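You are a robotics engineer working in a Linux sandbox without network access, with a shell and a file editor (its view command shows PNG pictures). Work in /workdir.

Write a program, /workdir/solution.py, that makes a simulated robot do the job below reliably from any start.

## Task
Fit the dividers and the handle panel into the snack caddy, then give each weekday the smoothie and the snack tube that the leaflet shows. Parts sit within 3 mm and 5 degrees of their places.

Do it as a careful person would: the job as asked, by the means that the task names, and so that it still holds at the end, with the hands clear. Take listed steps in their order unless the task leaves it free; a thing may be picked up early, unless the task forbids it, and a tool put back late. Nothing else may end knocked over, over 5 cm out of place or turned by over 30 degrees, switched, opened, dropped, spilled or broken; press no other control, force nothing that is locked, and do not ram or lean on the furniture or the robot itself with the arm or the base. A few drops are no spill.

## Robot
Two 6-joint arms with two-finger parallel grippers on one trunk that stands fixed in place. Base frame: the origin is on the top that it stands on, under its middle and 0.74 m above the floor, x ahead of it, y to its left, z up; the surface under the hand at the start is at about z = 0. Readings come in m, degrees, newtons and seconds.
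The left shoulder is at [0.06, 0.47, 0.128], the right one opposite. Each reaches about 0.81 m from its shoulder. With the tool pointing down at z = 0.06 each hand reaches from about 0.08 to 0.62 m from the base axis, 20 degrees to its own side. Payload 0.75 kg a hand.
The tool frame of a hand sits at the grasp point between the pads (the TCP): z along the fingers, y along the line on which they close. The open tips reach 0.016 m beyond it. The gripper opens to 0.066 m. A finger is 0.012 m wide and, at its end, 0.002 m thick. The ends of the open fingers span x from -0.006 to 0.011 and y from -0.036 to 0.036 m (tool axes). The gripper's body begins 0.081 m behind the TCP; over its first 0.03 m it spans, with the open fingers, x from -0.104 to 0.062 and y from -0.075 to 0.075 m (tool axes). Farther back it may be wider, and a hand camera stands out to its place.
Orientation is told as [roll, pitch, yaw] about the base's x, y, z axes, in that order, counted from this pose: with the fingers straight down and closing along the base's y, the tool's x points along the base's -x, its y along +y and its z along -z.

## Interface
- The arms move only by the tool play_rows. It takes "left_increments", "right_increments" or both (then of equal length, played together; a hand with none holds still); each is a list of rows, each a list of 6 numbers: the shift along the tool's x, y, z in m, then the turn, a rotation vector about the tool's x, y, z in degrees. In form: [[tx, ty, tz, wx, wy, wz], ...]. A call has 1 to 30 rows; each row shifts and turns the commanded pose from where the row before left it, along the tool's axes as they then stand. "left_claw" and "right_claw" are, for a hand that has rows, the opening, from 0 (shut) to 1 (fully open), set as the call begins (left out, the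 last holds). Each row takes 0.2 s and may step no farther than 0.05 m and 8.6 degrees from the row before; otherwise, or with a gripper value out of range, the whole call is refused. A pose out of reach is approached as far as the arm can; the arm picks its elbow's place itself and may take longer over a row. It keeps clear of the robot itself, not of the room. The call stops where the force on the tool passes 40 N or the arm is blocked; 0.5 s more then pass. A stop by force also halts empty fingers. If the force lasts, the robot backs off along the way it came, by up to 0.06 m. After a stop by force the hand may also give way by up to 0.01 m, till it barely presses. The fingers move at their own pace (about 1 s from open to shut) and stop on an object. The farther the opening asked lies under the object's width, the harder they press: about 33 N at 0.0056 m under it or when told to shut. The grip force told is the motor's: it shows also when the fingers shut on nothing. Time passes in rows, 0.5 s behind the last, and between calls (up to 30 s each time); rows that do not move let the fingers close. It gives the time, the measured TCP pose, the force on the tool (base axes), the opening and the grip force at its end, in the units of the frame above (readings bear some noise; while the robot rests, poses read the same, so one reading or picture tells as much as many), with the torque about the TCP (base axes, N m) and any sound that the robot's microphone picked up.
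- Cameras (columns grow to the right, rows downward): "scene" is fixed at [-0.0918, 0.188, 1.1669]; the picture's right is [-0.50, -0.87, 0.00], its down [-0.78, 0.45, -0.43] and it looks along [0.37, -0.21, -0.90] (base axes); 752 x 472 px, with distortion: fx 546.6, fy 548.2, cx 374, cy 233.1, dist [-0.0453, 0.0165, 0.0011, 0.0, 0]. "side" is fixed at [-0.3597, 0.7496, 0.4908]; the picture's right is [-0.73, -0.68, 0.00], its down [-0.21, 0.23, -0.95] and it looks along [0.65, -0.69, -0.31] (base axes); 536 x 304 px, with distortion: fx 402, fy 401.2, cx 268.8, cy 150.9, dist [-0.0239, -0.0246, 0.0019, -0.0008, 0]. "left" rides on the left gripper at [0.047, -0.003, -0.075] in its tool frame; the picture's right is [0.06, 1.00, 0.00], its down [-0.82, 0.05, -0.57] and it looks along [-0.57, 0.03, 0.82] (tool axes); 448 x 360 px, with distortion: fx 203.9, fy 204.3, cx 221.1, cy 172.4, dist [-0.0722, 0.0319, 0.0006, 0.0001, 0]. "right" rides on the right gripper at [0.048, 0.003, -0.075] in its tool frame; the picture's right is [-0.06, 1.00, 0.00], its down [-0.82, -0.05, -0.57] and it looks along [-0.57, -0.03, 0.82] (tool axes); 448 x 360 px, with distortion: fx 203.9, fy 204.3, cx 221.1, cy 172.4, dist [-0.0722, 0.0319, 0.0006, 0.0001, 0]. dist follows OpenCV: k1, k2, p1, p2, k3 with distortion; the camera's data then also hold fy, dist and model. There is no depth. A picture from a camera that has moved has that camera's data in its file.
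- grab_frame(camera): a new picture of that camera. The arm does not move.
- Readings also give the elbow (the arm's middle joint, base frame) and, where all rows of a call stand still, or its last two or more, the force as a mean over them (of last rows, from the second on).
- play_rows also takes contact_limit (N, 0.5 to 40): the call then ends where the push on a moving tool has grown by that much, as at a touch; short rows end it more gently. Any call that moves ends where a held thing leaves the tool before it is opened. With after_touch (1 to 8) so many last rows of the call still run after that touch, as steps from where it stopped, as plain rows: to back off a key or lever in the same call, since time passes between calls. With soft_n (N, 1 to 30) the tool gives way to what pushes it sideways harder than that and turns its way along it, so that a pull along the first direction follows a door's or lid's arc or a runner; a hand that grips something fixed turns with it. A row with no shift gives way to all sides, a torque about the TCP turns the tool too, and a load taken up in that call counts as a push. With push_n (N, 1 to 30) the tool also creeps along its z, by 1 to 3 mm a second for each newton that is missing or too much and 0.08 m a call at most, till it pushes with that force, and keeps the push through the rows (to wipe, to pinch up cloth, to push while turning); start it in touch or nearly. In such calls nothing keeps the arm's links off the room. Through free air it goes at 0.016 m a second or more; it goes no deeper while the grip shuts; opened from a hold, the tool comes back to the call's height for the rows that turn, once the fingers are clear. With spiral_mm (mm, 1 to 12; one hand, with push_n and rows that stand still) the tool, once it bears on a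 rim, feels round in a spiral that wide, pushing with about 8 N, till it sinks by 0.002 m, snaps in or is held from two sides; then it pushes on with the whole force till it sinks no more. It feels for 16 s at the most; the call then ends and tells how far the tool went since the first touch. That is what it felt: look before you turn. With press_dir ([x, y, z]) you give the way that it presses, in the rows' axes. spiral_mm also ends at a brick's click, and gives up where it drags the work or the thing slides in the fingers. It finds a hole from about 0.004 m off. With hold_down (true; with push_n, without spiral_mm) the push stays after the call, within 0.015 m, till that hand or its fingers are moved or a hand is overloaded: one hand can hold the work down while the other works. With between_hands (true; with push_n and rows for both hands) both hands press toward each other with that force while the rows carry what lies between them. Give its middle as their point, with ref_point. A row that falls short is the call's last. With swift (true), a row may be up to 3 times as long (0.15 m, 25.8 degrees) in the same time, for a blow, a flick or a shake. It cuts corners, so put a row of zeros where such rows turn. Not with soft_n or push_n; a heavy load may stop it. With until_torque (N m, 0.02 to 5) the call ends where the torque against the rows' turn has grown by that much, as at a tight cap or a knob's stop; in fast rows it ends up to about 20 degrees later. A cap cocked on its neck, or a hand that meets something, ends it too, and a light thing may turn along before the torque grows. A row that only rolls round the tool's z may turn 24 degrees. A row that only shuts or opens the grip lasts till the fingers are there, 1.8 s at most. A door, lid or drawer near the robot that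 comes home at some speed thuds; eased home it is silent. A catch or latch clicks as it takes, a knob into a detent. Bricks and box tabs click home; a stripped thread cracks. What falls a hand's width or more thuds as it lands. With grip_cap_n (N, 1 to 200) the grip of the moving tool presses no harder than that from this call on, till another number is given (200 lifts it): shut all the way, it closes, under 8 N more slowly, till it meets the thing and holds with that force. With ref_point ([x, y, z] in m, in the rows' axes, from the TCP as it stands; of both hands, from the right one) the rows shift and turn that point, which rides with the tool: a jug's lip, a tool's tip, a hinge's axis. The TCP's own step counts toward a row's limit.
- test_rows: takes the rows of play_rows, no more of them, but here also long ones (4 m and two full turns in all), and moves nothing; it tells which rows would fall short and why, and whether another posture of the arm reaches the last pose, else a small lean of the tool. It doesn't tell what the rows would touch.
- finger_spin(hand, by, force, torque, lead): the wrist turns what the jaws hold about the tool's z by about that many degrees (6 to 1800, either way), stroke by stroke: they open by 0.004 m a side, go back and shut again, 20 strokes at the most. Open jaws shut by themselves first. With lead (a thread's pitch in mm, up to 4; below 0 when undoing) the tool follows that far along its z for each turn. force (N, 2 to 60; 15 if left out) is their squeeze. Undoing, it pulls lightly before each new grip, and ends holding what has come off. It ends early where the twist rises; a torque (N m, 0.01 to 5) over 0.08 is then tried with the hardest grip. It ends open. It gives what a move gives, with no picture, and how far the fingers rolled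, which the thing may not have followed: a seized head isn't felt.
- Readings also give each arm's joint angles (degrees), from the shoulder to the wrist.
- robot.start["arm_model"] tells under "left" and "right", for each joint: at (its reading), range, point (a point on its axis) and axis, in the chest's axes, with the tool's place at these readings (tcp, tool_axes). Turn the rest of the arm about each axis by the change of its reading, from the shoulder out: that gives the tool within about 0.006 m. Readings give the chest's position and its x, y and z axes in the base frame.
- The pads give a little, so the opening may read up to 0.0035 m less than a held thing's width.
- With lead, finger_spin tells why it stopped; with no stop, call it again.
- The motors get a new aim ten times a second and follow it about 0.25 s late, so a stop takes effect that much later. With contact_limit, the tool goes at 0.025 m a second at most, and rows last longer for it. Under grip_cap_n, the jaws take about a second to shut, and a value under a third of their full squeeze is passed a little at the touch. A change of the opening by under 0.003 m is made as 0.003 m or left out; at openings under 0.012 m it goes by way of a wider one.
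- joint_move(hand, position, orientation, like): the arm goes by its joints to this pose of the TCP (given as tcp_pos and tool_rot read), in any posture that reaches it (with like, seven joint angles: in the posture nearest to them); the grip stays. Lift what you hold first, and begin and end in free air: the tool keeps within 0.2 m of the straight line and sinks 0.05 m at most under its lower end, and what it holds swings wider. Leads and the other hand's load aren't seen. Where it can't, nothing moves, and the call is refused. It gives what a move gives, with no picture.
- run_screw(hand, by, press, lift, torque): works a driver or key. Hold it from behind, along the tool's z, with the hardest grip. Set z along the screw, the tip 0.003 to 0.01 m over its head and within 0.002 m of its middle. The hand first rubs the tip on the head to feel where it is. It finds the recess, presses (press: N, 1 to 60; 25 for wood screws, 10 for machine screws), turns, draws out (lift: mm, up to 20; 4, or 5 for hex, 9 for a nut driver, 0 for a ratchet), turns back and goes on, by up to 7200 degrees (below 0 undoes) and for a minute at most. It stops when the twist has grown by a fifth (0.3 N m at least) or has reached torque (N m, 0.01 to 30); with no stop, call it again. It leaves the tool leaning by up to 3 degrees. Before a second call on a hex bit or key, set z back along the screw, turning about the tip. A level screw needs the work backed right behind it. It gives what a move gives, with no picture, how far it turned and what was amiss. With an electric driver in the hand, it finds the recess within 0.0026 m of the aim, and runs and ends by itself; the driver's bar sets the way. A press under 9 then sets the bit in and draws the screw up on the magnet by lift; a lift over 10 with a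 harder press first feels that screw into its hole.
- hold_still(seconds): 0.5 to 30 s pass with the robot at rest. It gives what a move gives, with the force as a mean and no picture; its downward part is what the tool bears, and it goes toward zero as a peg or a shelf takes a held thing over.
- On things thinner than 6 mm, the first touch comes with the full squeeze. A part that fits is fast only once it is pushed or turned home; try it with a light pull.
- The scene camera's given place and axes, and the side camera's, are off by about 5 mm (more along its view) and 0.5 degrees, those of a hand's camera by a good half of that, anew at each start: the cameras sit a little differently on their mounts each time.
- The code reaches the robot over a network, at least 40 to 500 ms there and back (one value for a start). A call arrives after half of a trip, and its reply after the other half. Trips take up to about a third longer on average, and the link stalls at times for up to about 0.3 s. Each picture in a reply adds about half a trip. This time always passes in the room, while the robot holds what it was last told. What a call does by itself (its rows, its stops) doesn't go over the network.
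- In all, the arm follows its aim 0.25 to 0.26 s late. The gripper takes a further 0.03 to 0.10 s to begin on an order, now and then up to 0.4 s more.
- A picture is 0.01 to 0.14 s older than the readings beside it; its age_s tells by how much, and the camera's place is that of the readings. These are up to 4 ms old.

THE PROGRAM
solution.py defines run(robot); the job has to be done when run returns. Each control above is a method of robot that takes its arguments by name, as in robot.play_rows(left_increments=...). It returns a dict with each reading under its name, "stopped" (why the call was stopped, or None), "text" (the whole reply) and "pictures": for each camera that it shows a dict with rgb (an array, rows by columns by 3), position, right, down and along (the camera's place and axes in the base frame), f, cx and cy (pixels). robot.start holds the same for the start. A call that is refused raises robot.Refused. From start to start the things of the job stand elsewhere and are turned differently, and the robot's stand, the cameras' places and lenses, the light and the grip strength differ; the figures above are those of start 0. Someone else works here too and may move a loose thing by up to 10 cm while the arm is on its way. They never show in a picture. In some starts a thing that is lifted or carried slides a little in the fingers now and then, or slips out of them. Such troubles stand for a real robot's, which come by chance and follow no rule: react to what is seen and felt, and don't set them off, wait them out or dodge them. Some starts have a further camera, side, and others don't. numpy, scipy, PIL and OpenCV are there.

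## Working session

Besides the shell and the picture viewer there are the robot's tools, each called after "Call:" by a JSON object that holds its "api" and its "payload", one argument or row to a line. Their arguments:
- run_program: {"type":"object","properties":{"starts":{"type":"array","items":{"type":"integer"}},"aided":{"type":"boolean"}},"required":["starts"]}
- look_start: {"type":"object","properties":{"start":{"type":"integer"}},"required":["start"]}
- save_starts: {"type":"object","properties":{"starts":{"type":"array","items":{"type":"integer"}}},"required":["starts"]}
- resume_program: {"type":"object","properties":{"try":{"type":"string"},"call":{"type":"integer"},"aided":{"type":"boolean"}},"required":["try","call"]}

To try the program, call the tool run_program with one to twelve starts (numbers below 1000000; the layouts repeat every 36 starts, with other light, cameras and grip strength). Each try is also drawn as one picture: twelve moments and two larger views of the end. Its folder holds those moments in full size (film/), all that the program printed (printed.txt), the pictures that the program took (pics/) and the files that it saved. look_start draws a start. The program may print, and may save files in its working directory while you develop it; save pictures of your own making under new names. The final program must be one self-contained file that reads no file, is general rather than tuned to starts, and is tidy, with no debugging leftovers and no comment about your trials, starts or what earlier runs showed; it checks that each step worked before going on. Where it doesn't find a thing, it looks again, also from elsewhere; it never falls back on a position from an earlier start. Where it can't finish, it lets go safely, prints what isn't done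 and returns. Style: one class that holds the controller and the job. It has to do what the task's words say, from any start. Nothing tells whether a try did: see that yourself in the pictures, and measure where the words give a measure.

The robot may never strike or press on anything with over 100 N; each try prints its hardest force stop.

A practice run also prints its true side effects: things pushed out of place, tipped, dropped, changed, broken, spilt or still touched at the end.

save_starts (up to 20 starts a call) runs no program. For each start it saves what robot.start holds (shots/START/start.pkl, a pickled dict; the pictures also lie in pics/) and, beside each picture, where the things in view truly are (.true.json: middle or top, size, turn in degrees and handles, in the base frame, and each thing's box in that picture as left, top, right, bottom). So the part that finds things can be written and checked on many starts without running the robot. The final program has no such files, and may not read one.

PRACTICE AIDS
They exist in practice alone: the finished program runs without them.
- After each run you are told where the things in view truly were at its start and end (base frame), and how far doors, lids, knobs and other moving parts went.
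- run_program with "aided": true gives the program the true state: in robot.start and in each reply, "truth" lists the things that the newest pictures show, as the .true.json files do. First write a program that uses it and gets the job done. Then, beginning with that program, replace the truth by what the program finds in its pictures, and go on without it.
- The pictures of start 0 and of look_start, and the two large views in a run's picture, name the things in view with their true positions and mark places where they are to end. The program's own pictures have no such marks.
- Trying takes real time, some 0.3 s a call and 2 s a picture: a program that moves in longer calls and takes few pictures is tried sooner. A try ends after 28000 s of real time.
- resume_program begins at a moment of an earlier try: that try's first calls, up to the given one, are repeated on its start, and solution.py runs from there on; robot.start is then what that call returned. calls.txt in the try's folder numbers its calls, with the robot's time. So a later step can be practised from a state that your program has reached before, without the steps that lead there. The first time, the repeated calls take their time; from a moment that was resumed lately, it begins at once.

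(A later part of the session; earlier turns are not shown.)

Call:
{"api": "run_program", "payload": {
  "starts": [908568,317776,949470,273463,700928,124173,378046,39683],
  "aided": true
}}

```text
start 908568: the program ran to its end; ended at 1069 s after 542 calls; force stops 0; side effects: none; picture: runs/036_start908568/film.png
truly, at the start (base frame, m): snack caddy middle [0.218, -0.07, 0.028], turned 13.0 degrees; divider middle [0.293, 0.342, 0.034], turned 0.0 degrees; divider middle [0.293, 0.282, 0.034], turned 0.0 degrees; divider middle [0.293, 0.222, 0.034], turned 0.0 degrees; divider middle [0.293, 0.162, 0.034], turned 0.0 degrees; handle panel middle [0.408, 0.252, 0.072], turned -90.0 degrees; strawberry smoothie middle [0.408, -0.315, 0.059], turned -105.0 degrees; mango smoothie middle [0.417, -0.169, 0.05], turned 98.0 degrees; blueberry smoothie middle [0.331, -0.337, 0.059], turned -11.0 degrees; strawberry smoothie middle [0.478, -0.554, 0.02], turned 3.0 degrees; mango smoothie middle [0.408, -0.381, 0.059], turned -69.0 degrees; raisin tube middle [0.171, -0.257, 0.018], turned -91.0 degrees; pistachio tube middle [0.272, -0.426, 0.05], turned -71.0 degrees; apricot tube middle [0.071, -0.334, 0.041], turned 2.0 degrees; cashew tube middle [0.342, -0.241, 0.05], turned 7.0 degrees; almond tube middle [0.432, -0.23, 0.05], turned -101.0 degrees
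truly, at the end (base frame, m): snack caddy middle [0.218, -0.041, 0.028], turned 3.0 degrees; divider middle [0.143, -0.046, 0.031], turned -87.0 degrees; divider middle [0.193, -0.043, 0.031], turned -87.0 degrees; divider middle [0.243, -0.04, 0.031], turned -87.0 degrees; divider middle [0.293, -0.037, 0.031], turned -87.0 degrees; handle panel middle [0.218, -0.042, 0.069], turned -177.0 degrees; strawberry smoothie middle [0.267, -0.013, 0.056], turned -56.0 degrees; mango smoothie middle [0.167, -0.018, 0.056], turned 147.0 degrees; blueberry smoothie middle [0.216, -0.016, 0.056], turned 53.0 degrees; strawberry smoothie middle [0.117, -0.022, 0.056], turned 15.0 degrees; mango smoothie middle [0.316, -0.01, 0.056], turned -35.0 degrees; raisin tube middle [0.119, -0.073, 0.047], turned 158.0 degrees; pistachio tube middle [0.169, -0.07, 0.047], turned -22.0 degrees; apricot tube middle [0.219, -0.067, 0.047], turned -147.0 degrees; cashew tube middle [0.27, -0.065, 0.047], turned 84.0 degrees; almond tube middle [0.319, -0.062, 0.047], turned 5.0 degrees
OK worst 1.2

start 317776: the program ran to its end; ended at 1004 s after 537 calls; force stops 0; side effects: none; picture: runs/036_start317776/film.png
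truly, at the start (base frame, m): snack caddy middle [0.241, -0.002, 0.028], turned -23.0 degrees; divider middle [0.293, 0.342, 0.034], turned 0.0 degrees; divider middle [0.293, 0.282, 0.034], turned 0.0 degrees; divider middle [0.293, 0.222, 0.034], turned 0.0 degrees; divider middle [0.293, 0.162, 0.034], turned 0.0 degrees; handle panel middle [0.408, 0.252, 0.072], turned -90.0 degrees; strawberry smoothie middle [0.411, -0.178, 0.05], turned 121.0 degrees; mango smoothie middle [0.346, -0.241, 0.059], turned 109.0 degrees; blueberry smoothie middle [0.408, -0.249, 0.059], turned -87.0 degrees; strawberry smoothie middle [0.321, -0.559, 0.019], turned 176.0 degrees; mango smoothie middle [0.436, -0.342, 0.059], turned 41.0 degrees; raisin tube middle [0.124, -0.27, 0.041], turned 83.0 degrees; pistachio tube middle [0.333, -0.381, 0.05], turned -84.0 degrees; apricot tube middle [0.258, -0.334, 0.05], turned -78.0 degrees; cashew tube middle [0.419, -0.417, 0.05], turned -48.0 degrees; almond tube middle [0.258, -0.249, 0.05], turned -108.0 degrees
truly, at the end (base frame, m): snack caddy middle [0.241, -0.004, 0.028], turned -24.0 degrees; divider middle [0.263, -0.014, 0.031], turned -114.0 degrees; divider middle [0.309, -0.035, 0.031], turned -114.0 degrees; divider middle [0.218, 0.006, 0.031], turned -114.0 degrees; divider middle [0.172, 0.027, 0.031], turned 66.0 degrees; handle panel middle [0.24, -0.004, 0.069], turned 156.0 degrees; strawberry smoothie middle [0.297, -0.002, 0.056], turned 128.0 degrees; mango smoothie middle [0.343, -0.022, 0.056], turned 129.0 degrees; blueberry smoothie middle [0.251, 0.02, 0.056], turned -52.0 degrees; strawberry smoothie middle [0.16, 0.06, 0.056], turned 91.0 degrees; mango smoothie middle [0.205, 0.039, 0.056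], turned 107.0 degrees; raisin tube middle [0.139, 0.012, 0.047], turned 134.0 degrees; pistachio tube middle [0.185, -0.008, 0.047], turned -49.0 degrees; apricot tube middle [0.23, -0.029, 0.047], turned 167.0 degrees; cashew tube middle [0.276, -0.049, 0.047], turned 17.0 degrees; almond tube middle [0.322, -0.069, 0.047], turned -148.0 degrees
OK worst 1.3

start 949470: the program ran to its end; ended at 1014 s after 568 calls; force stops 0; side effects: none; picture: runs/036_start949470/film.png
truly, at the start (base frame, m): snack caddy middle [0.251, -0.002, 0.028], turned -178.0 degrees; divider middle [0.293, 0.342, 0.034], turned 0.0 degrees; divider middle [0.293, 0.282, 0.034], turned 0.0 degrees; divider middle [0.293, 0.222, 0.034], turned 0.0 degrees; divider middle [0.293, 0.162, 0.034], turned 0.0 degrees; handle panel middle [0.408, 0.252, 0.072], turned -90.0 degrees; strawberry smoothie middle [0.261, -0.438, 0.059], turned 163.0 degrees; mango smoothie middle [0.308, -0.227, 0.059], turned 110.0 degrees; blueberry smoothie middle [0.418, -0.169, 0.05], turned 133.0 degrees; strawberry smoothie middle [0.331, -0.553, 0.019], turned -3.0 degrees; mango smoothie middle [0.408, -0.381, 0.059], turned -69.0 degrees; raisin tube middle [0.235, -0.371, 0.05], turned -166.0 degrees; pistachio tube middle [0.347, -0.423, 0.05], turned -175.0 degrees; apricot tube middle [0.173, -0.294, 0.041], turned 154.0 degrees; cashew tube middle [0.333, -0.315, 0.05], turned -100.0 degrees; almond tube middle [0.413, -0.261, 0.05], turned -76.0 degrees
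truly, at the end (base frame, m): snack caddy middle [0.248, 0.001, 0.028], turned -177.0 degrees; divider middle [0.173, -0.002, 0.031], turned -87.0 degrees; divider middle [0.222, 0.0, 0.031], turned -87.0 degrees; divider middle [0.272, 0.003, 0.031], turned -87.0 degrees; divider middle [0.323, 0.006, 0.031], turned -87.0 degrees; handle panel middle [0.247, 0.002, 0.069], turned -177.0 degrees; strawberry smoothie middle [0.198, -0.027, 0.056], turned -134.0 degrees; mango smoothie middle [0.299, -0.021, 0.056], turned 158.0 degrees; blueberry smoothie middle [0.25, -0.024, 0.056], turned 180.0 degrees; strawberry smoothie middle [0.349, -0.02, 0.056], turned 157.0 degrees; mango smoothie middle [0.15, -0.03, 0.056], turned -35.0 degrees; raisin tube middle [0.344, 0.033, 0.047], turned 17.0 degrees; pistachio tube middle [0.296, 0.032, 0.047], turned -127.0 degrees; apricot tube middle [0.246, 0.027, 0.047], turned 172.0 degrees; cashew tube middle [0.197, 0.024, 0.047], turned 158.0 degrees; almond tube middle [0.146, 0.022, 0.047], turned 33.0 degrees
866 Looking again, as the caddy is not where it was.
919 Looking again, as the caddy is not where it was.
BAD 15 rai 3.2/0; pis 3.2/0 worst 2.2

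start 273463: the program ran to its end; ended at 1092 s after 586 calls; force stops 0; side effects: none; picture: runs/036_start273463/film.png
truly, at the start (base frame, m): snack caddy middle [0.296, -0.058, 0.028], turned -18.0 degrees; divider middle [0.231, 0.334, 0.034], turned 21.0 degrees; divider middle [0.252, 0.278, 0.034], turned 21.0 degrees; divider middle [0.274, 0.222, 0.034], turned 21.0 degrees; divider middle [0.296, 0.167, 0.034], turned 21.0 degrees; handle panel middle [0.37, 0.292, 0.072], turned -69.0 degrees; strawberry smoothie middle [0.408, -0.315, 0.059], turned -105.0 degrees; mango smoothie middle [0.333, -0.249, 0.059], turned -96.0 degrees; blueberry smoothie middle [0.466, -0.153, 0.019], turned 175.0 degrees; strawberry smoothie middle [0.385, -0.451, 0.059], turned -3.0 degrees; mango smoothie middle [0.408, -0.381, 0.059], turned -69.0 degrees; raisin tube middle [0.116, -0.327, 0.041], turned 108.0 degrees; pistachio tube middle [0.296, -0.419, 0.05], turned 9.0 degrees; apricot tube middle [0.17, -0.31, 0.041], turned -9.0 degrees; cashew tube middle [0.333, -0.315, 0.05], turned -100.0 degrees; almond tube middle [0.248, -0.23, 0.05], turned 58.0 degrees
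truly, at the end (base frame, m): snack caddy middle [0.297, -0.055, 0.028], turned -18.0 degrees; divider middle [0.225, -0.032, 0.031], turned -108.0 degrees; divider middle [0.273, -0.048, 0.031], turned -108.0 degrees; divider middle [0.321, -0.063, 0.031], turned -108.0 degrees; divider middle [0.368, -0.078, 0.031], turned -108.0 degrees; handle panel middle [0.296, -0.055, 0.069], turned 162.0 degrees; strawberry smoothie middle [0.353, -0.044, 0.056], turned -77.0 degrees; mango smoothie middle [0.256, -0.016, 0.056], turned -53.0 degrees; blueberry smoothie middle [0.304, -0.03, 0.056], turned -6.0 degrees; strawberry smoothie middle [0.209, 0.001, 0.056], turned 70.0 degrees; mango smoothie middle [0.399, -0.06, 0.056], turned -54.0 degrees; raisin tube middle [0.192, -0.048, 0.047], turned -135.0 degrees; pistachio tube middle [0.242, -0.064, 0.047], turned 21.0 degrees; apricot tube middle [0.288, -0.079, 0.047], turned -132.0 degrees; cashew tube middle [0.335, -0.096, 0.047], turned -14.0 degrees; almond tube middle [0.383, -0.111, 0.047], turned 131.0 degrees
564 regrip 3.2
635 regrip 2.9
710 regrip 2.2
838 regrip 5.5
854 regrip 2.2
874 regrip 2.5
OK worst 2.2

start 700928: the program ran to its end; ended at 1254 s after 656 calls; force stops 0; side effects: none; picture: runs/036_start700928/film.png
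truly, at the start (base frame, m): snack caddy middle [0.308, -0.01, 0.028], turned 10.0 degrees; divider middle [0.293, 0.342, 0.034], turned 0.0 degrees; divider middle [0.293, 0.282, 0.034], turned 0.0 degrees; divider middle [0.293, 0.222, 0.034], turned 0.0 degrees; divider middle [0.293, 0.162, 0.034], turned 0.0 degrees; handle panel middle [0.408, 0.252, 0.072], turned -90.0 degrees; strawberry smoothie middle [0.426, -0.171, 0.05], turned 136.0 degrees; mango smoothie middle [0.333, -0.389, 0.059], turned -118.0 degrees; blueberry smoothie middle [0.408, -0.249, 0.059], turned -87.0 degrees; strawberry smoothie middle [0.345, -0.55, 0.02], turned -179.0 degrees; mango smoothie middle [0.408, -0.381, 0.059], turned -69.0 degrees; raisin tube middle [0.267, -0.395, 0.05], turned -165.0 degrees; pistachio tube middle [0.4, -0.3, 0.05], turned -90.0 degrees; apricot tube middle [0.065, -0.291, 0.041], turned 35.0 degrees; cashew tube middle [0.334, -0.197, 0.041], turned 51.0 degrees; almond tube middle [0.258, -0.229, 0.05], turned 158.0 degrees
truly, at the end (base frame, m): snack caddy middle [0.307, -0.006, 0.028], turned 10.0 degrees; divider middle [0.233, -0.02, 0.031], turned -80.0 degrees; divider middle [0.282, -0.011, 0.031], turned -80.0 degrees; divider middle [0.331, -0.002, 0.031], turned -80.0 degrees; divider middle [0.381, 0.007, 0.031], turned -80.0 degrees; handle panel middle [0.307, -0.007, 0.069], turned -170.0 degrees; strawberry smoothie middle [0.35, 0.027, 0.056], turned -78.0 degrees; mango smoothie middle [0.4, 0.037, 0.056], turned -92.0 degrees; blueberry smoothie middle [0.303, 0.018, 0.056], turned -31.0 degrees; strawberry smoothie middle [0.204, 0.003, 0.056], turned -179.0 degrees; mango smoothie middle [0.253, 0.011, 0.056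], turned 34.0 degrees; raisin tube middle [0.214, -0.051, 0.047], turned -133.0 degrees; pistachio tube middle [0.262, -0.04, 0.047], turned -64.0 degrees; apricot tube middle [0.312, -0.031, 0.047], turned -164.0 degrees; cashew tube middle [0.361, -0.024, 0.047], turned 162.0 degrees; almond tube middle [0.41, -0.014, 0.047], turned 139.0 degrees
396 Looking again, as the right arm reports: stopped in row 6 (right hand): the held thing left the tool.
609 Looking again, as the right arm reports: stopped in row 7 (right hand): the held thing left the tool.
688 regrip 2.3
826 Looking again, as the left arm reports: stopped in row 5 (left hand): the held thing left the tool.
OK worst 1.9

start 124173: the program ran to its end; ended at 972 s after 495 calls; force stops 0; side effects: none; picture: runs/036_start124173/film.png
truly, at the start (base frame, m): snack caddy middle [0.219, -0.058, 0.028], turned 50.0 degrees; divider middle [0.243, 0.342, 0.034], turned 0.0 degrees; divider middle [0.243, 0.282, 0.034], turned 0.0 degrees; divider middle [0.243, 0.222, 0.034], turned 0.0 degrees; divider middle [0.243, 0.162, 0.034], turned 0.0 degrees; handle panel middle [0.358, 0.252, 0.072], turned -90.0 degrees; strawberry smoothie middle [0.358, -0.315, 0.059], turned -105.0 degrees; mango smoothie middle [0.283, -0.249, 0.059], turned -96.0 degrees; blueberry smoothie middle [0.358, -0.249, 0.059], turned -87.0 degrees; strawberry smoothie middle [0.199, -0.555, 0.019], turned 178.0 degrees; mango smoothie middle [0.35, -0.433, 0.059], turned -31.0 degrees; raisin tube middle [0.217, -0.4, 0.05], turned 161.0 degrees; pistachio tube middle [0.283, -0.408, 0.05], turned 28.0 degrees; apricot tube middle [0.034, -0.283, 0.041], turned 117.0 degrees; cashew tube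 middle [0.285, -0.344, 0.05], turned -153.0 degrees; almond tube middle [0.208, -0.249, 0.05], turned -108.0 degrees
truly, at the end (base frame, m): snack caddy middle [0.22, -0.058, 0.028], turned 50.0 degrees; divider middle [0.172, -0.115, 0.031], turned -40.0 degrees; divider middle [0.204, -0.077, 0.031], turned -40.0 degrees; divider middle [0.236, -0.039, 0.031], turned -40.0 degrees; divider middle [0.269, 0.0, 0.031], turned -40.0 degrees; handle panel middle [0.22, -0.058, 0.069], turned 50.0 degrees; strawberry smoothie middle [0.232, -0.004, 0.056], turned -9.0 degrees; mango smoothie middle [0.167, -0.078, 0.056], turned -6.0 degrees; blueberry smoothie middle [0.201, -0.042, 0.056], turned 24.0 degrees; strawberry smoothie middle [0.136, -0.118, 0.056], turned -139.0 degrees; mango smoothie middle [0.265, 0.036, 0.056], turned 46.0 degrees; raisin tube middle [0.177, -0.151, 0.047], turned -148.0 degrees; pistachio tube middle [0.208, -0.112, 0.047], turned 93.0 degrees; apricot tube middle [0.24, -0.074, 0.047], turned 18.0 degrees; cashew tube middle [0.273, -0.036, 0.047], turned 167.0 degrees; almond tube middle [0.305, 0.003, 0.047], turned -104.0 degrees
485 Looking again, as the right arm reports: stopped in row 5 (right hand): the held thing left the tool.
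OK worst 2.0

start 378046: the program ran to its end; ended at 1109 s after 578 calls; force stops 0; side effects: none; picture: runs/036_start378046/film.png
truly, at the start (base frame, m): snack caddy middle [0.274, -0.041, 0.028], turned 6.0 degrees; divider middle [0.293, 0.342, 0.034], turned 0.0 degrees; divider middle [0.293, 0.282, 0.034], turned 0.0 degrees; divider middle [0.293, 0.222, 0.034], turned 0.0 degrees; divider middle [0.293, 0.162, 0.034], turned 0.0 degrees; handle panel middle [0.408, 0.252, 0.072], turned -90.0 degrees; strawberry smoothie middle [0.272, -0.414, 0.059], turned 129.0 degrees; mango smoothie middle [0.324, -0.23, 0.059], turned -162.0 degrees; blueberry smoothie middle [0.37, -0.14, 0.02], turned -178.0 degrees; strawberry smoothie middle [0.427, -0.563, 0.019], turned 3.0 degrees; mango smoothie middle [0.514, -0.313, 0.019], turned 89.0 degrees; raisin tube middle [0.102, -0.314, 0.041], turned 6.0 degrees; pistachio tube middle [0.333, -0.381, 0.05], turned -84.0 degrees; apricot tube middle [0.174, -0.265, 0.041], turned 147.0 degrees; cashew tube middle [0.227, -0.171, 0.041], turned 118.0 degrees; almond tube middle [0.258, -0.249, 0.05], turned -108.0 degrees
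truly, at the end (base frame, m): snack caddy middle [0.279, -0.027, 0.028], turned 6.0 degrees; divider middle [0.204, -0.035, 0.031], turned -83.0 degrees; divider middle [0.254, -0.03, 0.031], turned -84.0 degrees; divider middle [0.304, -0.024, 0.031], turned -83.0 degrees; divider middle [0.354, -0.019, 0.031], turned -84.0 degrees; handle panel middle [0.278, -0.027, 0.069], turned -174.0 degrees; strawberry smoothie middle [0.325, 0.004, 0.056], turned 150.0 degrees; mango smoothie middle [0.227, -0.008, 0.056], turned -96.0 degrees; blueberry smoothie middle [0.276, -0.001, 0.056], turned 11.0 degrees; strawberry smoothie middle [0.176, -0.013, 0.056], turned -12.0 degrees; mango smoothie middle [0.375, 0.01, 0.056], turned -133.0 degrees; raisin tube middle [0.182, -0.063, 0.047], turned 118.0 degrees; pistachio tube middle [0.232, -0.059, 0.047], turned -48.0 degrees; apricot tube middle [0.282, -0.052, 0.047], turned -41.0 degrees; cashew tube middle [0.332, -0.047, 0.047], turned -150.0 degrees; almond tube middle [0.381, -0.042, 0.047], turned -132.0 degrees
524 Looking again, as the right arm reports: stopped in row 8 (right hand): the held thing left the tool.
OK worst 1.6

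start 39683: the program ran to its end; ended at 740 s after 443 calls; force stops 0; side effects: none; picture: runs/036_start39683/film.png
truly, at the start (base frame, m): snack caddy middle [0.231, -0.055, 0.028], turned 8.0 degrees; divider middle [0.243, 0.342, 0.034], turned 0.0 degrees; divider middle [0.243, 0.282, 0.034], turned 0.0 degrees; divider middle [0.243, 0.222, 0.034], turned 0.0 degrees; divider middle [0.243, 0.162, 0.034], turned 0.0 degrees; handle panel middle [0.358, 0.252, 0.072], turned -90.0 degrees; strawberry smoothie middle [0.39, -0.177, 0.05], turned 26.0 degrees; mango smoothie middle [0.283, -0.249, 0.059], turned -96.0 degrees; blueberry smoothie middle [0.375, -0.286, 0.059], turned 147.0 degrees; strawberry smoothie middle [0.229, -0.454, 0.059], turned -131.0 degrees; mango smoothie middle [0.371, -0.432, 0.059], turned 16.0 degrees; raisin tube middle [0.043, -0.27, 0.041], turned -23.0 degrees; pistachio tube middle [0.39, -0.351, 0.05], turned -178.0 degrees; apricot tube middle [0.218, -0.317, 0.05], turned 75.0 degrees; cashew tube middle [0.283, -0.315, 0.05], turned -100.0 degrees; almond tube middle [0.208, -0.249, 0.05], turned -108.0 degrees
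truly, at the end (base frame, m): snack caddy middle [0.229, -0.041, 0.028], turned -1.0 degrees; divider middle [0.154, -0.04, 0.031], turned -91.0 degrees; divider middle [0.204, -0.041, 0.031], turned -91.0 degrees; divider middle [0.253, -0.041, 0.031], turned -91.0 degrees; divider middle [0.304, -0.042, 0.031], turned -91.0 degrees; handle panel middle [0.228, -0.041, 0.069], turned 179.0 degrees; strawberry smoothie middle [0.28, -0.016, 0.056], turned 56.0 degrees; mango smoothie middle [0.179, -0.013, 0.056], turned -52.0 degrees; blueberry smoothie middle [0.228, -0.015, 0.056], turned -154.0 degrees; strawberry smoothie middle [0.13, -0.014, 0.056], turned -42.0 degrees; mango smoothie middle [0.329, -0.017, 0.056], turned 57.0 degrees; raisin tube middle [0.128, -0.065, 0.047], turned 126.0 degrees; pistachio tube middle [0.177, -0.066, 0.047], turned -132.0 degrees; apricot tube middle [0.229, -0.067, 0.047], turned -15.0 degrees; cashew tube middle [0.28, -0.067, 0.047], turned 4.0 degrees; almond tube middle [0.329, -0.069, 0.047], turned -168.0 degrees
OK worst 1.8
```

```bash
cd /workdir && ls runs | tail -30 && python3 t61.py 036 2>&1 | tail -30
```

```text
033_start78030
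033_start901282
033_start904589
033_start949984
034_start114329
034_start251272
034_start37039
034_start451430
034_start463460
034_start514113
034_start579126
034_start720178
034_start902843
034_start934011
035_start114329
035_start317776
035_start528987
035_start579126
035_start6085
035_start824438
035_start854753
035_start908568
036_start124173
036_start273463
036_start317776
036_start378046
036_start39683
036_start700928
036_start908568
036_start949470
start273463 107 str 0 k 4 foot [ 0.2 -0.8] -1.7 rest [1.5 0.1] true [1.9 0.8] end [1.9 0.6]
start273463 126 man 0 k 5 foot [ 0.2 -0.8] -0.0 rest [ 3.2 -0.1] true [3.5 0.8] end [-0.3  1.6]
start273463 138 apr 20 k 9 foot [-0.1  0.5] 0.7 rest [2.9 0.1] true [2.  0.8] end [0.6 1.1]
start273463 151 pis 10 k 8 foot [-0.2  0.5] 1.1 rest [1. 2.] true [1.2 1.4] end [0.9 0.2]
start273463 172 rai 20 k 15 foot [0.8 1.8] 3.2 rest [-5.4  1. ] true [-5.5 -0.4] end [-1.   1.8]
start273463 175 rai 20 k 8 foot [-0.   0.8] 1.8 rest [-2.2 -0.4] true [-2.4 -0.8] end [-1.   1.8]
start273463 178 rai 20 k 11 foot [0.5 1.1] 2.4 rest [-1.2  2.2] true [-1.   1.8] end [-1.   1.8]
start700928 141 rai 0 k 7 foot [-0.7 -0.3] 1.8 rest [-2. -1.] true [-0.8 -1.2] end [-0.1 -1.8]
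start949470 98 man 10 k 4 foot [0.2 0.2] 0.9 rest [-0.1 -0.2] true [2.  0.5] end [2.  0.5]
start949470 109 str 10 k 7 foot [-0.5  0.8] 0.4 rest [-1.   0.6] true [0.8 2. ] end [0.8 2. ]
start949470 129 pis 10 k 9 foot [0.5 0.2] 0.0 rest [0.2 0.6] true [2.3 2.1] end [2.3 2.1]
start949470 149 rai -10 k 6 foot [0.7 0.2] 1.3 rest [ 1.2 -0.7] true [ 1.6 -2.7] end [ 1.6 -2.7]
smoothie 41 regrips 1 rounds [ 0  0  0  7 11  9  4  6  2  1  0  1] rest-true [-0.27 -0.32]±[0.72 0.47] foot-true [-0.32 -0.3 ]±[0.89 0.59] end-true [-0.01 -0.02]±[0.06 0.06] end [0.03 0.29]±[0.91 0.67]
tube 45 regrips 6 rounds [0 0 0 5 5 2 6 9 7 6 2 1 0 0 1 1] rest-true [-0.04  0.04]±[0.87 0.62] foot-true [0.15 0.09]±[1.22 0.94] end-true [-0.   -0.02]±[0.02 0.07] end [ 0.15 -0.05]±[0.75 0.9 ]
```

```bash
cd /workdir && cat src/70_filling.py
```

```text
    # ------------------------------------------------------------ planning the items' moves

    def hand_gap(self, hand, T, opening, obstacles):
        return min(gripper_gap(T, opening, obstacles), foot_gap(self.arms[hand].chain, T, opening) - 0.004)

    def stand(self, item, T, least_gap, role):
        """A pose in which an item may rest, as the "start", a "stop" or the "cell" of its way, with the best hold there
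        for each hand and lean. With a least gap below zero, the fingers may wedge loose items aside."""
        lying, cell, holds = abs(tilt(T) - 90) < 1, role == "cell", {}
        obstacles = self.obstacles(item)
        firm = self.obstacles(item, "leaflet", *(other for other in self.items if other.on == "base"))
        obstacles.points = obstacles.points[np.linalg.norm(obstacles.points[:, :2] - T[:2, 3], axis=1) < 0.3]
        grips = [grip for grip in item_grips(item.size, tilt(T), least_gap < 0)
                 if not cell or abs(grip.lean) in TOP_LEANS]
        for grip, (hand, arm) in product(grips, self.arms.items()):
            tool, failures = T @ grip.spin @ grip.T, item.failed.count((role, hand, grip.key))
            q, above = (solve(arm.chain, raised(tool, height)) for height in (0, DEPTH + 0.01 if cell else 0.03))
            if failures > 1 or joint_room(arm.chain, q) < 4 or joint_room(arm.chain, above) < 3:
                continue
            for opening in grip.width + np.array([0.005] if cell else [0.017, 0.009]):
                gap = self.hand_gap(hand, tool, opening, obstacles)
                if gap > 0.005:
                    break
            if gap < least_gap - 0.002 * cell or (gap < 0 and gripper_gap(tool, opening, firm) < 0):
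                continue
            if role == "start" and gripper_gap(tool, grip.width, firm) < 0:
                continue
            blind = cell and grip.lean < -15
            worth = (min(gap * 1000, 10) + 200 * (opening - grip.width) + 0.15 * min(joint_room(arm.chain, q), 20)
                     - 0.04 * (180 - tilt(tool)) - 8 * abs(tool[2, 1]) * lying - 0.005 * abs(q[5]) - 0.02 * abs(q[3])
                     - 400 * abs(grip.offset) - 5 * blind - 6 * failures)
            if (hand, grip.lean) not in holds or worth > holds[hand, grip.lean].worth:
                holds[hand, grip.lean] = Record(hand=hand, grip=grip, opening=opening, worth=worth, gap=gap)
        return Record(T=T, role=role, holds=holds)

    def cell_pose(self, item):
        return self.frame("caddy") @ pose((*item.cell, FLOOR + 0.001))

    def cell_is_free(self, item):
        """Whether no stray item stands in an item's cell or lies over it."""
        cores = np.vstack([(0, 0, 0)] + [apply(inv(self.cell_pose(item)) @ self.place(other), core_points(other.size))
                                         for other in self.things(item) if other.on == "base"])
        return not ((np.linalg.norm(cores[:, :2], axis=1) < 0.038) & (cores[:, 2] > 0.04)).any()

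    def spare_poses(self, item):
        """Free and even places where an item can be put down on its way: before the right arm and between the arms."""
        grid = np.array([(x, y, 0) for x in np.arange(0.05, 0.55, 0.01) for y in np.arange(-0.5, 0.5, 0.01)])
        room = np.minimum(self.free_room(grid), abs(self.outside("board", *BOARD, grid)) + 0.008)
        for other in self.things(item):
            for point in apply(self.place(other), core_points(other.size)):
                room = np.minimum(room, np.linalg.norm(grid[:, :2] - point[:2], axis=1) - 0.025)
        poses, shoulder = [], self.arms["right"].chain.shoulder
        for middle, lying in product((shoulder + (0.27, 0.15, 0), (0.15, 0, 0)), (False, True)):
            free, spots = grid[room > (0.065 if lying else 0.045)], []
            for spot in free[np.argsort(np.linalg.norm(free - middle, axis=1))]:
                if len(spots) < (3 if lying else 5) and all(np.linalg.norm(spot - other) > 0.06 for other in spots):
                    spots.append(spot)
            for spot in spots:
                height = self.ground(spot[None])[0] + resting_height(item.size, lying)
                poses += [item_pose(item.size, np.r_[spot[:2], height, heading, 90 * lying])
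                          for heading in (range(0, 360, 45) if lying else (0,))]
        return poses

    def next_move(self, item, most, least_gap):
        """The first of the fewest moves, up to most, that bring an item into its cell.
        A move is the hold to pick it up with, the hold to put it down with, and the goal."""
        def moves(start, goal):
            return [(hold, goal.holds[key], goal) for key, hold in start.holds.items() if key in goal.holds]

        def merit(move):
            worths = [hold.worth for hold in move[:2]]
            return min(worths) + 0.3 * sum(worths)

        if not self.cell_is_free(item):
            return None
        if item.on in HANDS:
            here = Record(holds={(item.on, item.hold.grip.lean): item.hold})
        else:
            here = self.stand(item, level_pose(item.size, self.place(item)), least_gap, "start")
        goals, spare = [self.stand(item, self.cell_pose(item), least_gap, "cell")], None
        for count in range(1, most + 1):
            found = [move for goal in goals for move in moves(here, goal)]
            if found:
                return max(found, key=merit)
            if count < most and here.holds:
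                spare = spare or [self.stand(item, T, 0.003, "stop") for T in self.spare_poses(item)]
                goals = [stand for stand in spare if any(moves(stand, goal) for goal in goals)]
        return None

    def choose_move(self):
        """The item to go on with, and its move; easy ones come first, as they make room for the others."""
        loose = [item for item in self.items if item.on in HANDS] or [item for item in self.items if item.on == "base"]
        for failures, (most, least_gap) in product(sorted({len(item.failed) for item in loose}), STRICTNESS):
            peers = [item for item in loose if len(item.failed) == failures]
            for item in sorted(peers, key=lambda item: not item.moved):
                move = self.next_move(item, 4 if item.moved else most, least_gap)
                if move:
                    return item, move
        return None, None

    # ------------------------------------------------------------ filling

    def fill(self):
        self.look_around()
        for _ in range(5 * len(self.items)):
            if all(item.on == "caddy" for item in self.items):
                return
            (item, move), holder = self.choose_move(), next(filter(self.held, HANDS), None)
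            if item:
                if holder or self.pick_item(item, move[0]):
                    self.put_item(item, *move[1:])
            elif holder:
                self.put_back(holder)
            elif not any(self.survey(camera) and self.choose_move()[0] for camera in self.views()):
                for item in self.items:
                    item.stray = item.on != "caddy"
                raise RuntimeError("the items that are left are out of sight or out of reach")
        raise RuntimeError("the items do not stay where they are put")

    def look_around(self):
        """Surveys the table till every item has been seen clearly; for those that have gone astray also the caddy."""
        astray = any(item.stray for item in self.items)
        for count, camera in enumerate(self.search_views() if astray else self.views()):
            self.survey(camera)
            unclear = [item for item in self.items if not item.on or item.on == "base" and item.clarity < 1.15]
            if not unclear and count >= 2 * astray:
                break
        for hand in HANDS:
            self.park(hand)

    def search_views(self):
        yield next(self.views())
        for hand in [hand for hand in ("right", "left") if not self.held(hand)]:
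            for elevation, side in ((65, 90), (70, 0)):
                yield from islice(self.caddy_views(hand, elevation, side), 1)
            self.park(hand)
        yield from self.views()

    def spot(self, item, camera):
        """Whether a picture shows the item: by its colour, or else by its outline where it was noted."""
        if any(other is item for other in self.survey(camera)):
            return True
        self.attend(item, (0.005, 0.005, 0.004, 0.3, 0.3, 0.01))
        alone = all(apart(self.place(item), self.place(other)) > 0.03 for other in self.things(item))
        return alone and self.look_at_focus(camera, 0.68)

    def pick_item(self, item, hold):
        """Picks an item up; False if a closer look calls for another plan. A hold counts as failed till it works."""
        hand = hold.hand
        self.park(OTHER[hand])
        before = level_pose(item.size, self.place(item))
        item.failed.append(("start", hand, hold.grip.key))
        self.travel(hand, raised(before @ hold.grip.spin @ hold.grip.T, 0.06), hold.opening)
        camera = self.snap(hand)
        if not self.spot(item, camera):
            self.lose(item)
            item.missed.append(before)
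            raise RuntimeError(f"the {item.name} is not where it was")
        item.failed.pop()
        T = level_pose(item.size, self.place(item))
        least_gap = min(hold.gap - 0.003, -0.001 if hold.grip.offset else 0.001)
        better = self.stand(item, T, least_gap, "start").holds.get((hand, hold.grip.lean))
        if item.on == "caddy" or apart(T, before) > 0.025 or not better:
            return False
        tool = T @ hold.grip.spin @ hold.grip.T
        gap = self.hand_gap(hand, tool, hold.opening, self.obstacles(item))
        item.hold = hold = hold if gap > min(better.gap, 0.006) - 0.001 else better
        item.failed.append(("start", hand, hold.grip.key))
        spread = (0.004, 0.004, 0.004, 3 if tilt(T) > 1 or item.stray else 0.3, 3 if item.stray else 0.3, 0.01)
        self.attend(item, spread, T=T)
        self.look_at_focus(camera)
        if hold is better:
            self.travel(hand, raised(self.place(item) @ hold.grip.spin @ hold.grip.T, 0.04), hold.opening)
        else:
            self.move(hand, raised(self.place(item) @ hold.grip.spin @ hold.grip.T, 0.03))
        camera = self.snap(hand)
        if not self.look_at_focus(camera):
            self.doubt("focus", np.multiply(spread, 1.5))
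            if not self.look_at_focus(camera, 0.65):
                raise RuntimeError(f"the {item.name} is not where it was")
        self.attend(item, np.zeros(6), T=level_pose(item.size, self.place(item)) @ hold.grip.spin)
        tool = self.place(item) @ hold.grip.T
        self.settle(hand, raised(tool, 0.024), 0.0015)
        self.move(hand, tool, 0.008)
        self.settle(hand, tool, 0.0012)
        self.grasp(hand, hold.grip.T, hold.grip.width, GENTLE)
        item.moved = True
        item.failed.pop()
        return True

    def put_item(self, item, hold, goal):
        item.failed.append((goal.role, hold.hand, hold.grip.key))
        if goal.role == "stop":
            self.set_down(hold.hand, "base", goal.T @ hold.grip.spin, hold.opening)
            item.failed = [entry for entry in item.failed if entry[0] == "cell"]
        elif self.insert_item(item, hold.hand, hold.grip.spin):
            self.stand_item(item, hold)
            self.confirm(item, [hold.hand], (0.002, 0.002, 0.003, 2, 2, 0.01), 0.012)
        else:
            self.put_back(hold.hand)

    def over_cell(self, item, spin, height, aside=0.0):
        """The tool pose that puts a held item that high over its cell, and that far aside, away from the handle."""
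        return self.over(item.on, self.cell_pose(item) @ pose((0, aside * np.sign(item.cell[1]), 0)) @ spin, height)

    def way_past_handle(self, item, spin):
        """The joints by which a held item comes down to just over the caddy's rim; None if the arm cannot do that."""
        for aside in (0.006, 0.003, 0):
            end = self.over_cell(item, spin, DEPTH + 0.011, aside)
            if reach(self.arms[item.on].chain, end, -2) is not None:
                return self.way_down(item.on, end, PANEL.height - DEPTH)
        return None

    def insert_item(self, item, hand, spin):
        """Lowers the held item into its cell; False if it is askew in the fingers or does not go in."""
        if self.focus is not item:
            self.attend(item, np.zeros(6))
        way = self.way_past_handle(item, spin)
        if way:
            self.travel(hand, forward(self.arms[hand].chain, way[0]))
            way = self.watch([hand], 4) and self.way_past_handle(item, spin)
        if not way:
            return False
        self.follow(hand, way)
        for _ in range(3):
            for height in (0.007, 0.006):
                self.watch([hand], 1)
                self.settle(hand, self.over_cell(item, spin, DEPTH + height), 0.0012)
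            over = self.frame(hand)
            self.move(hand, self.over_cell(item, spin, DEPTH - 0.014), 0.004, free=False)
            if self.watch([hand], 1) and self.place(item)[2, 3] < RIM - 0.007:
                self.move(hand, self.over_cell(item, spin, 0.008), 0.008, free=False)
                return True
            self.move(hand, raised(over, 0.008), free=False)
            self.loosen((0.002, 0.0001, 0.004, 0.1, 4, 0.1))
        return False

    def off_middle(self, item):
        """How far an item's foot is from the middle of its cell's floor; a little height does not count."""
        x, y, z = (self.place(item) - self.cell_pose(item))[:3, 3]
        return max(np.hypot(x, y), z - 0.002)

    def centre_item(self, item, hand, spin):
        """Brings the held item to just over the middle of its cell's floor, as nearly as the arm's friction allows."""
        for tolerance in np.linspace(0.0008, 0.002, 13):
            if self.off_middle(item) < tolerance:
                self.check("caddy", self.snap(hand))
                if self.off_middle(item) < tolerance:
                    return
            self.move(hand, self.over_cell(item, spin, 0.0015))

    def rests_aside(self, item, camera):
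        """Whether a picture shows that the item in focus stands or leans beside the middle of its cell."""
        self.doubt("caddy", (0.001, 0.001, 0.5))
        for leeway in (np.zeros(6), (0.002, 0.002, 0.002, 2, 2, 0)) if self.look_at("caddy", camera) else ():
            self.doubt("focus", leeway)
            if self.look_at_focus(camera):
                return self.off_middle(item) > 0.002
        return False

    def stand_item(self, item, hold):
        """Lets go of the held item in its cell; if it comes to rest beside the middle, the fingers take it again."""
        hand, middle = hold.hand, pose((*item.cell, FLOOR - 0.001)) @ hold.grip.spin
        for attempt in range(3):
            if attempt:
                self.settle(hand, self.place(item) @ hold.grip.T)
                self.grasp(hand, hold.grip.T, hold.grip.width, GENTLE, 0.006)
            self.centre_item(item, hand, hold.grip.spin)
            self.attend(item, (0.003, 0.003, 0.0002, 0.1, 0.1, 0.01), "caddy", middle)
            self.grip(hand, hold.opening, GENTLE)
            if not self.rests_aside(item, self.snap(hand)):
                break
        self.attend(item, np.zeros(6))
        self.move(hand, raised(self.frame(hand), 0.05), 0.01, free=False)

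    def stand_by_cap(self, item, hand):
        """Stands up a smoothie that has slid till the fingers hold it by its cap; a picture shows how it leans."""
        camera, height = self.snap(hand), np.interp(self.opening(hand), (0.027, 0.04), (SMOOTHIE.top[0], 0.07))
        for lean in sorted((-30, -10, 10, 30), key=lambda lean: -abs(lean - item.hold.grip.lean)):
            self.attend(item, np.zeros(6), T=PADS @ inv(tool_pose((0, 0, height), 0, lean)))
            self.loosen((0.004, 0.0002, 0.004, 0.3, 5, 0.3))
            if self.look_at_focus(camera, 0.67):
                break
        for stop in (self.stand(item, T, 0.003, "stop") for T in self.spare_poses(item)):
            if (hand, lean) in stop.holds:
                item.hold = stop.holds[hand, lean]
                self.put_item(item, item.hold, stop)
                return
```

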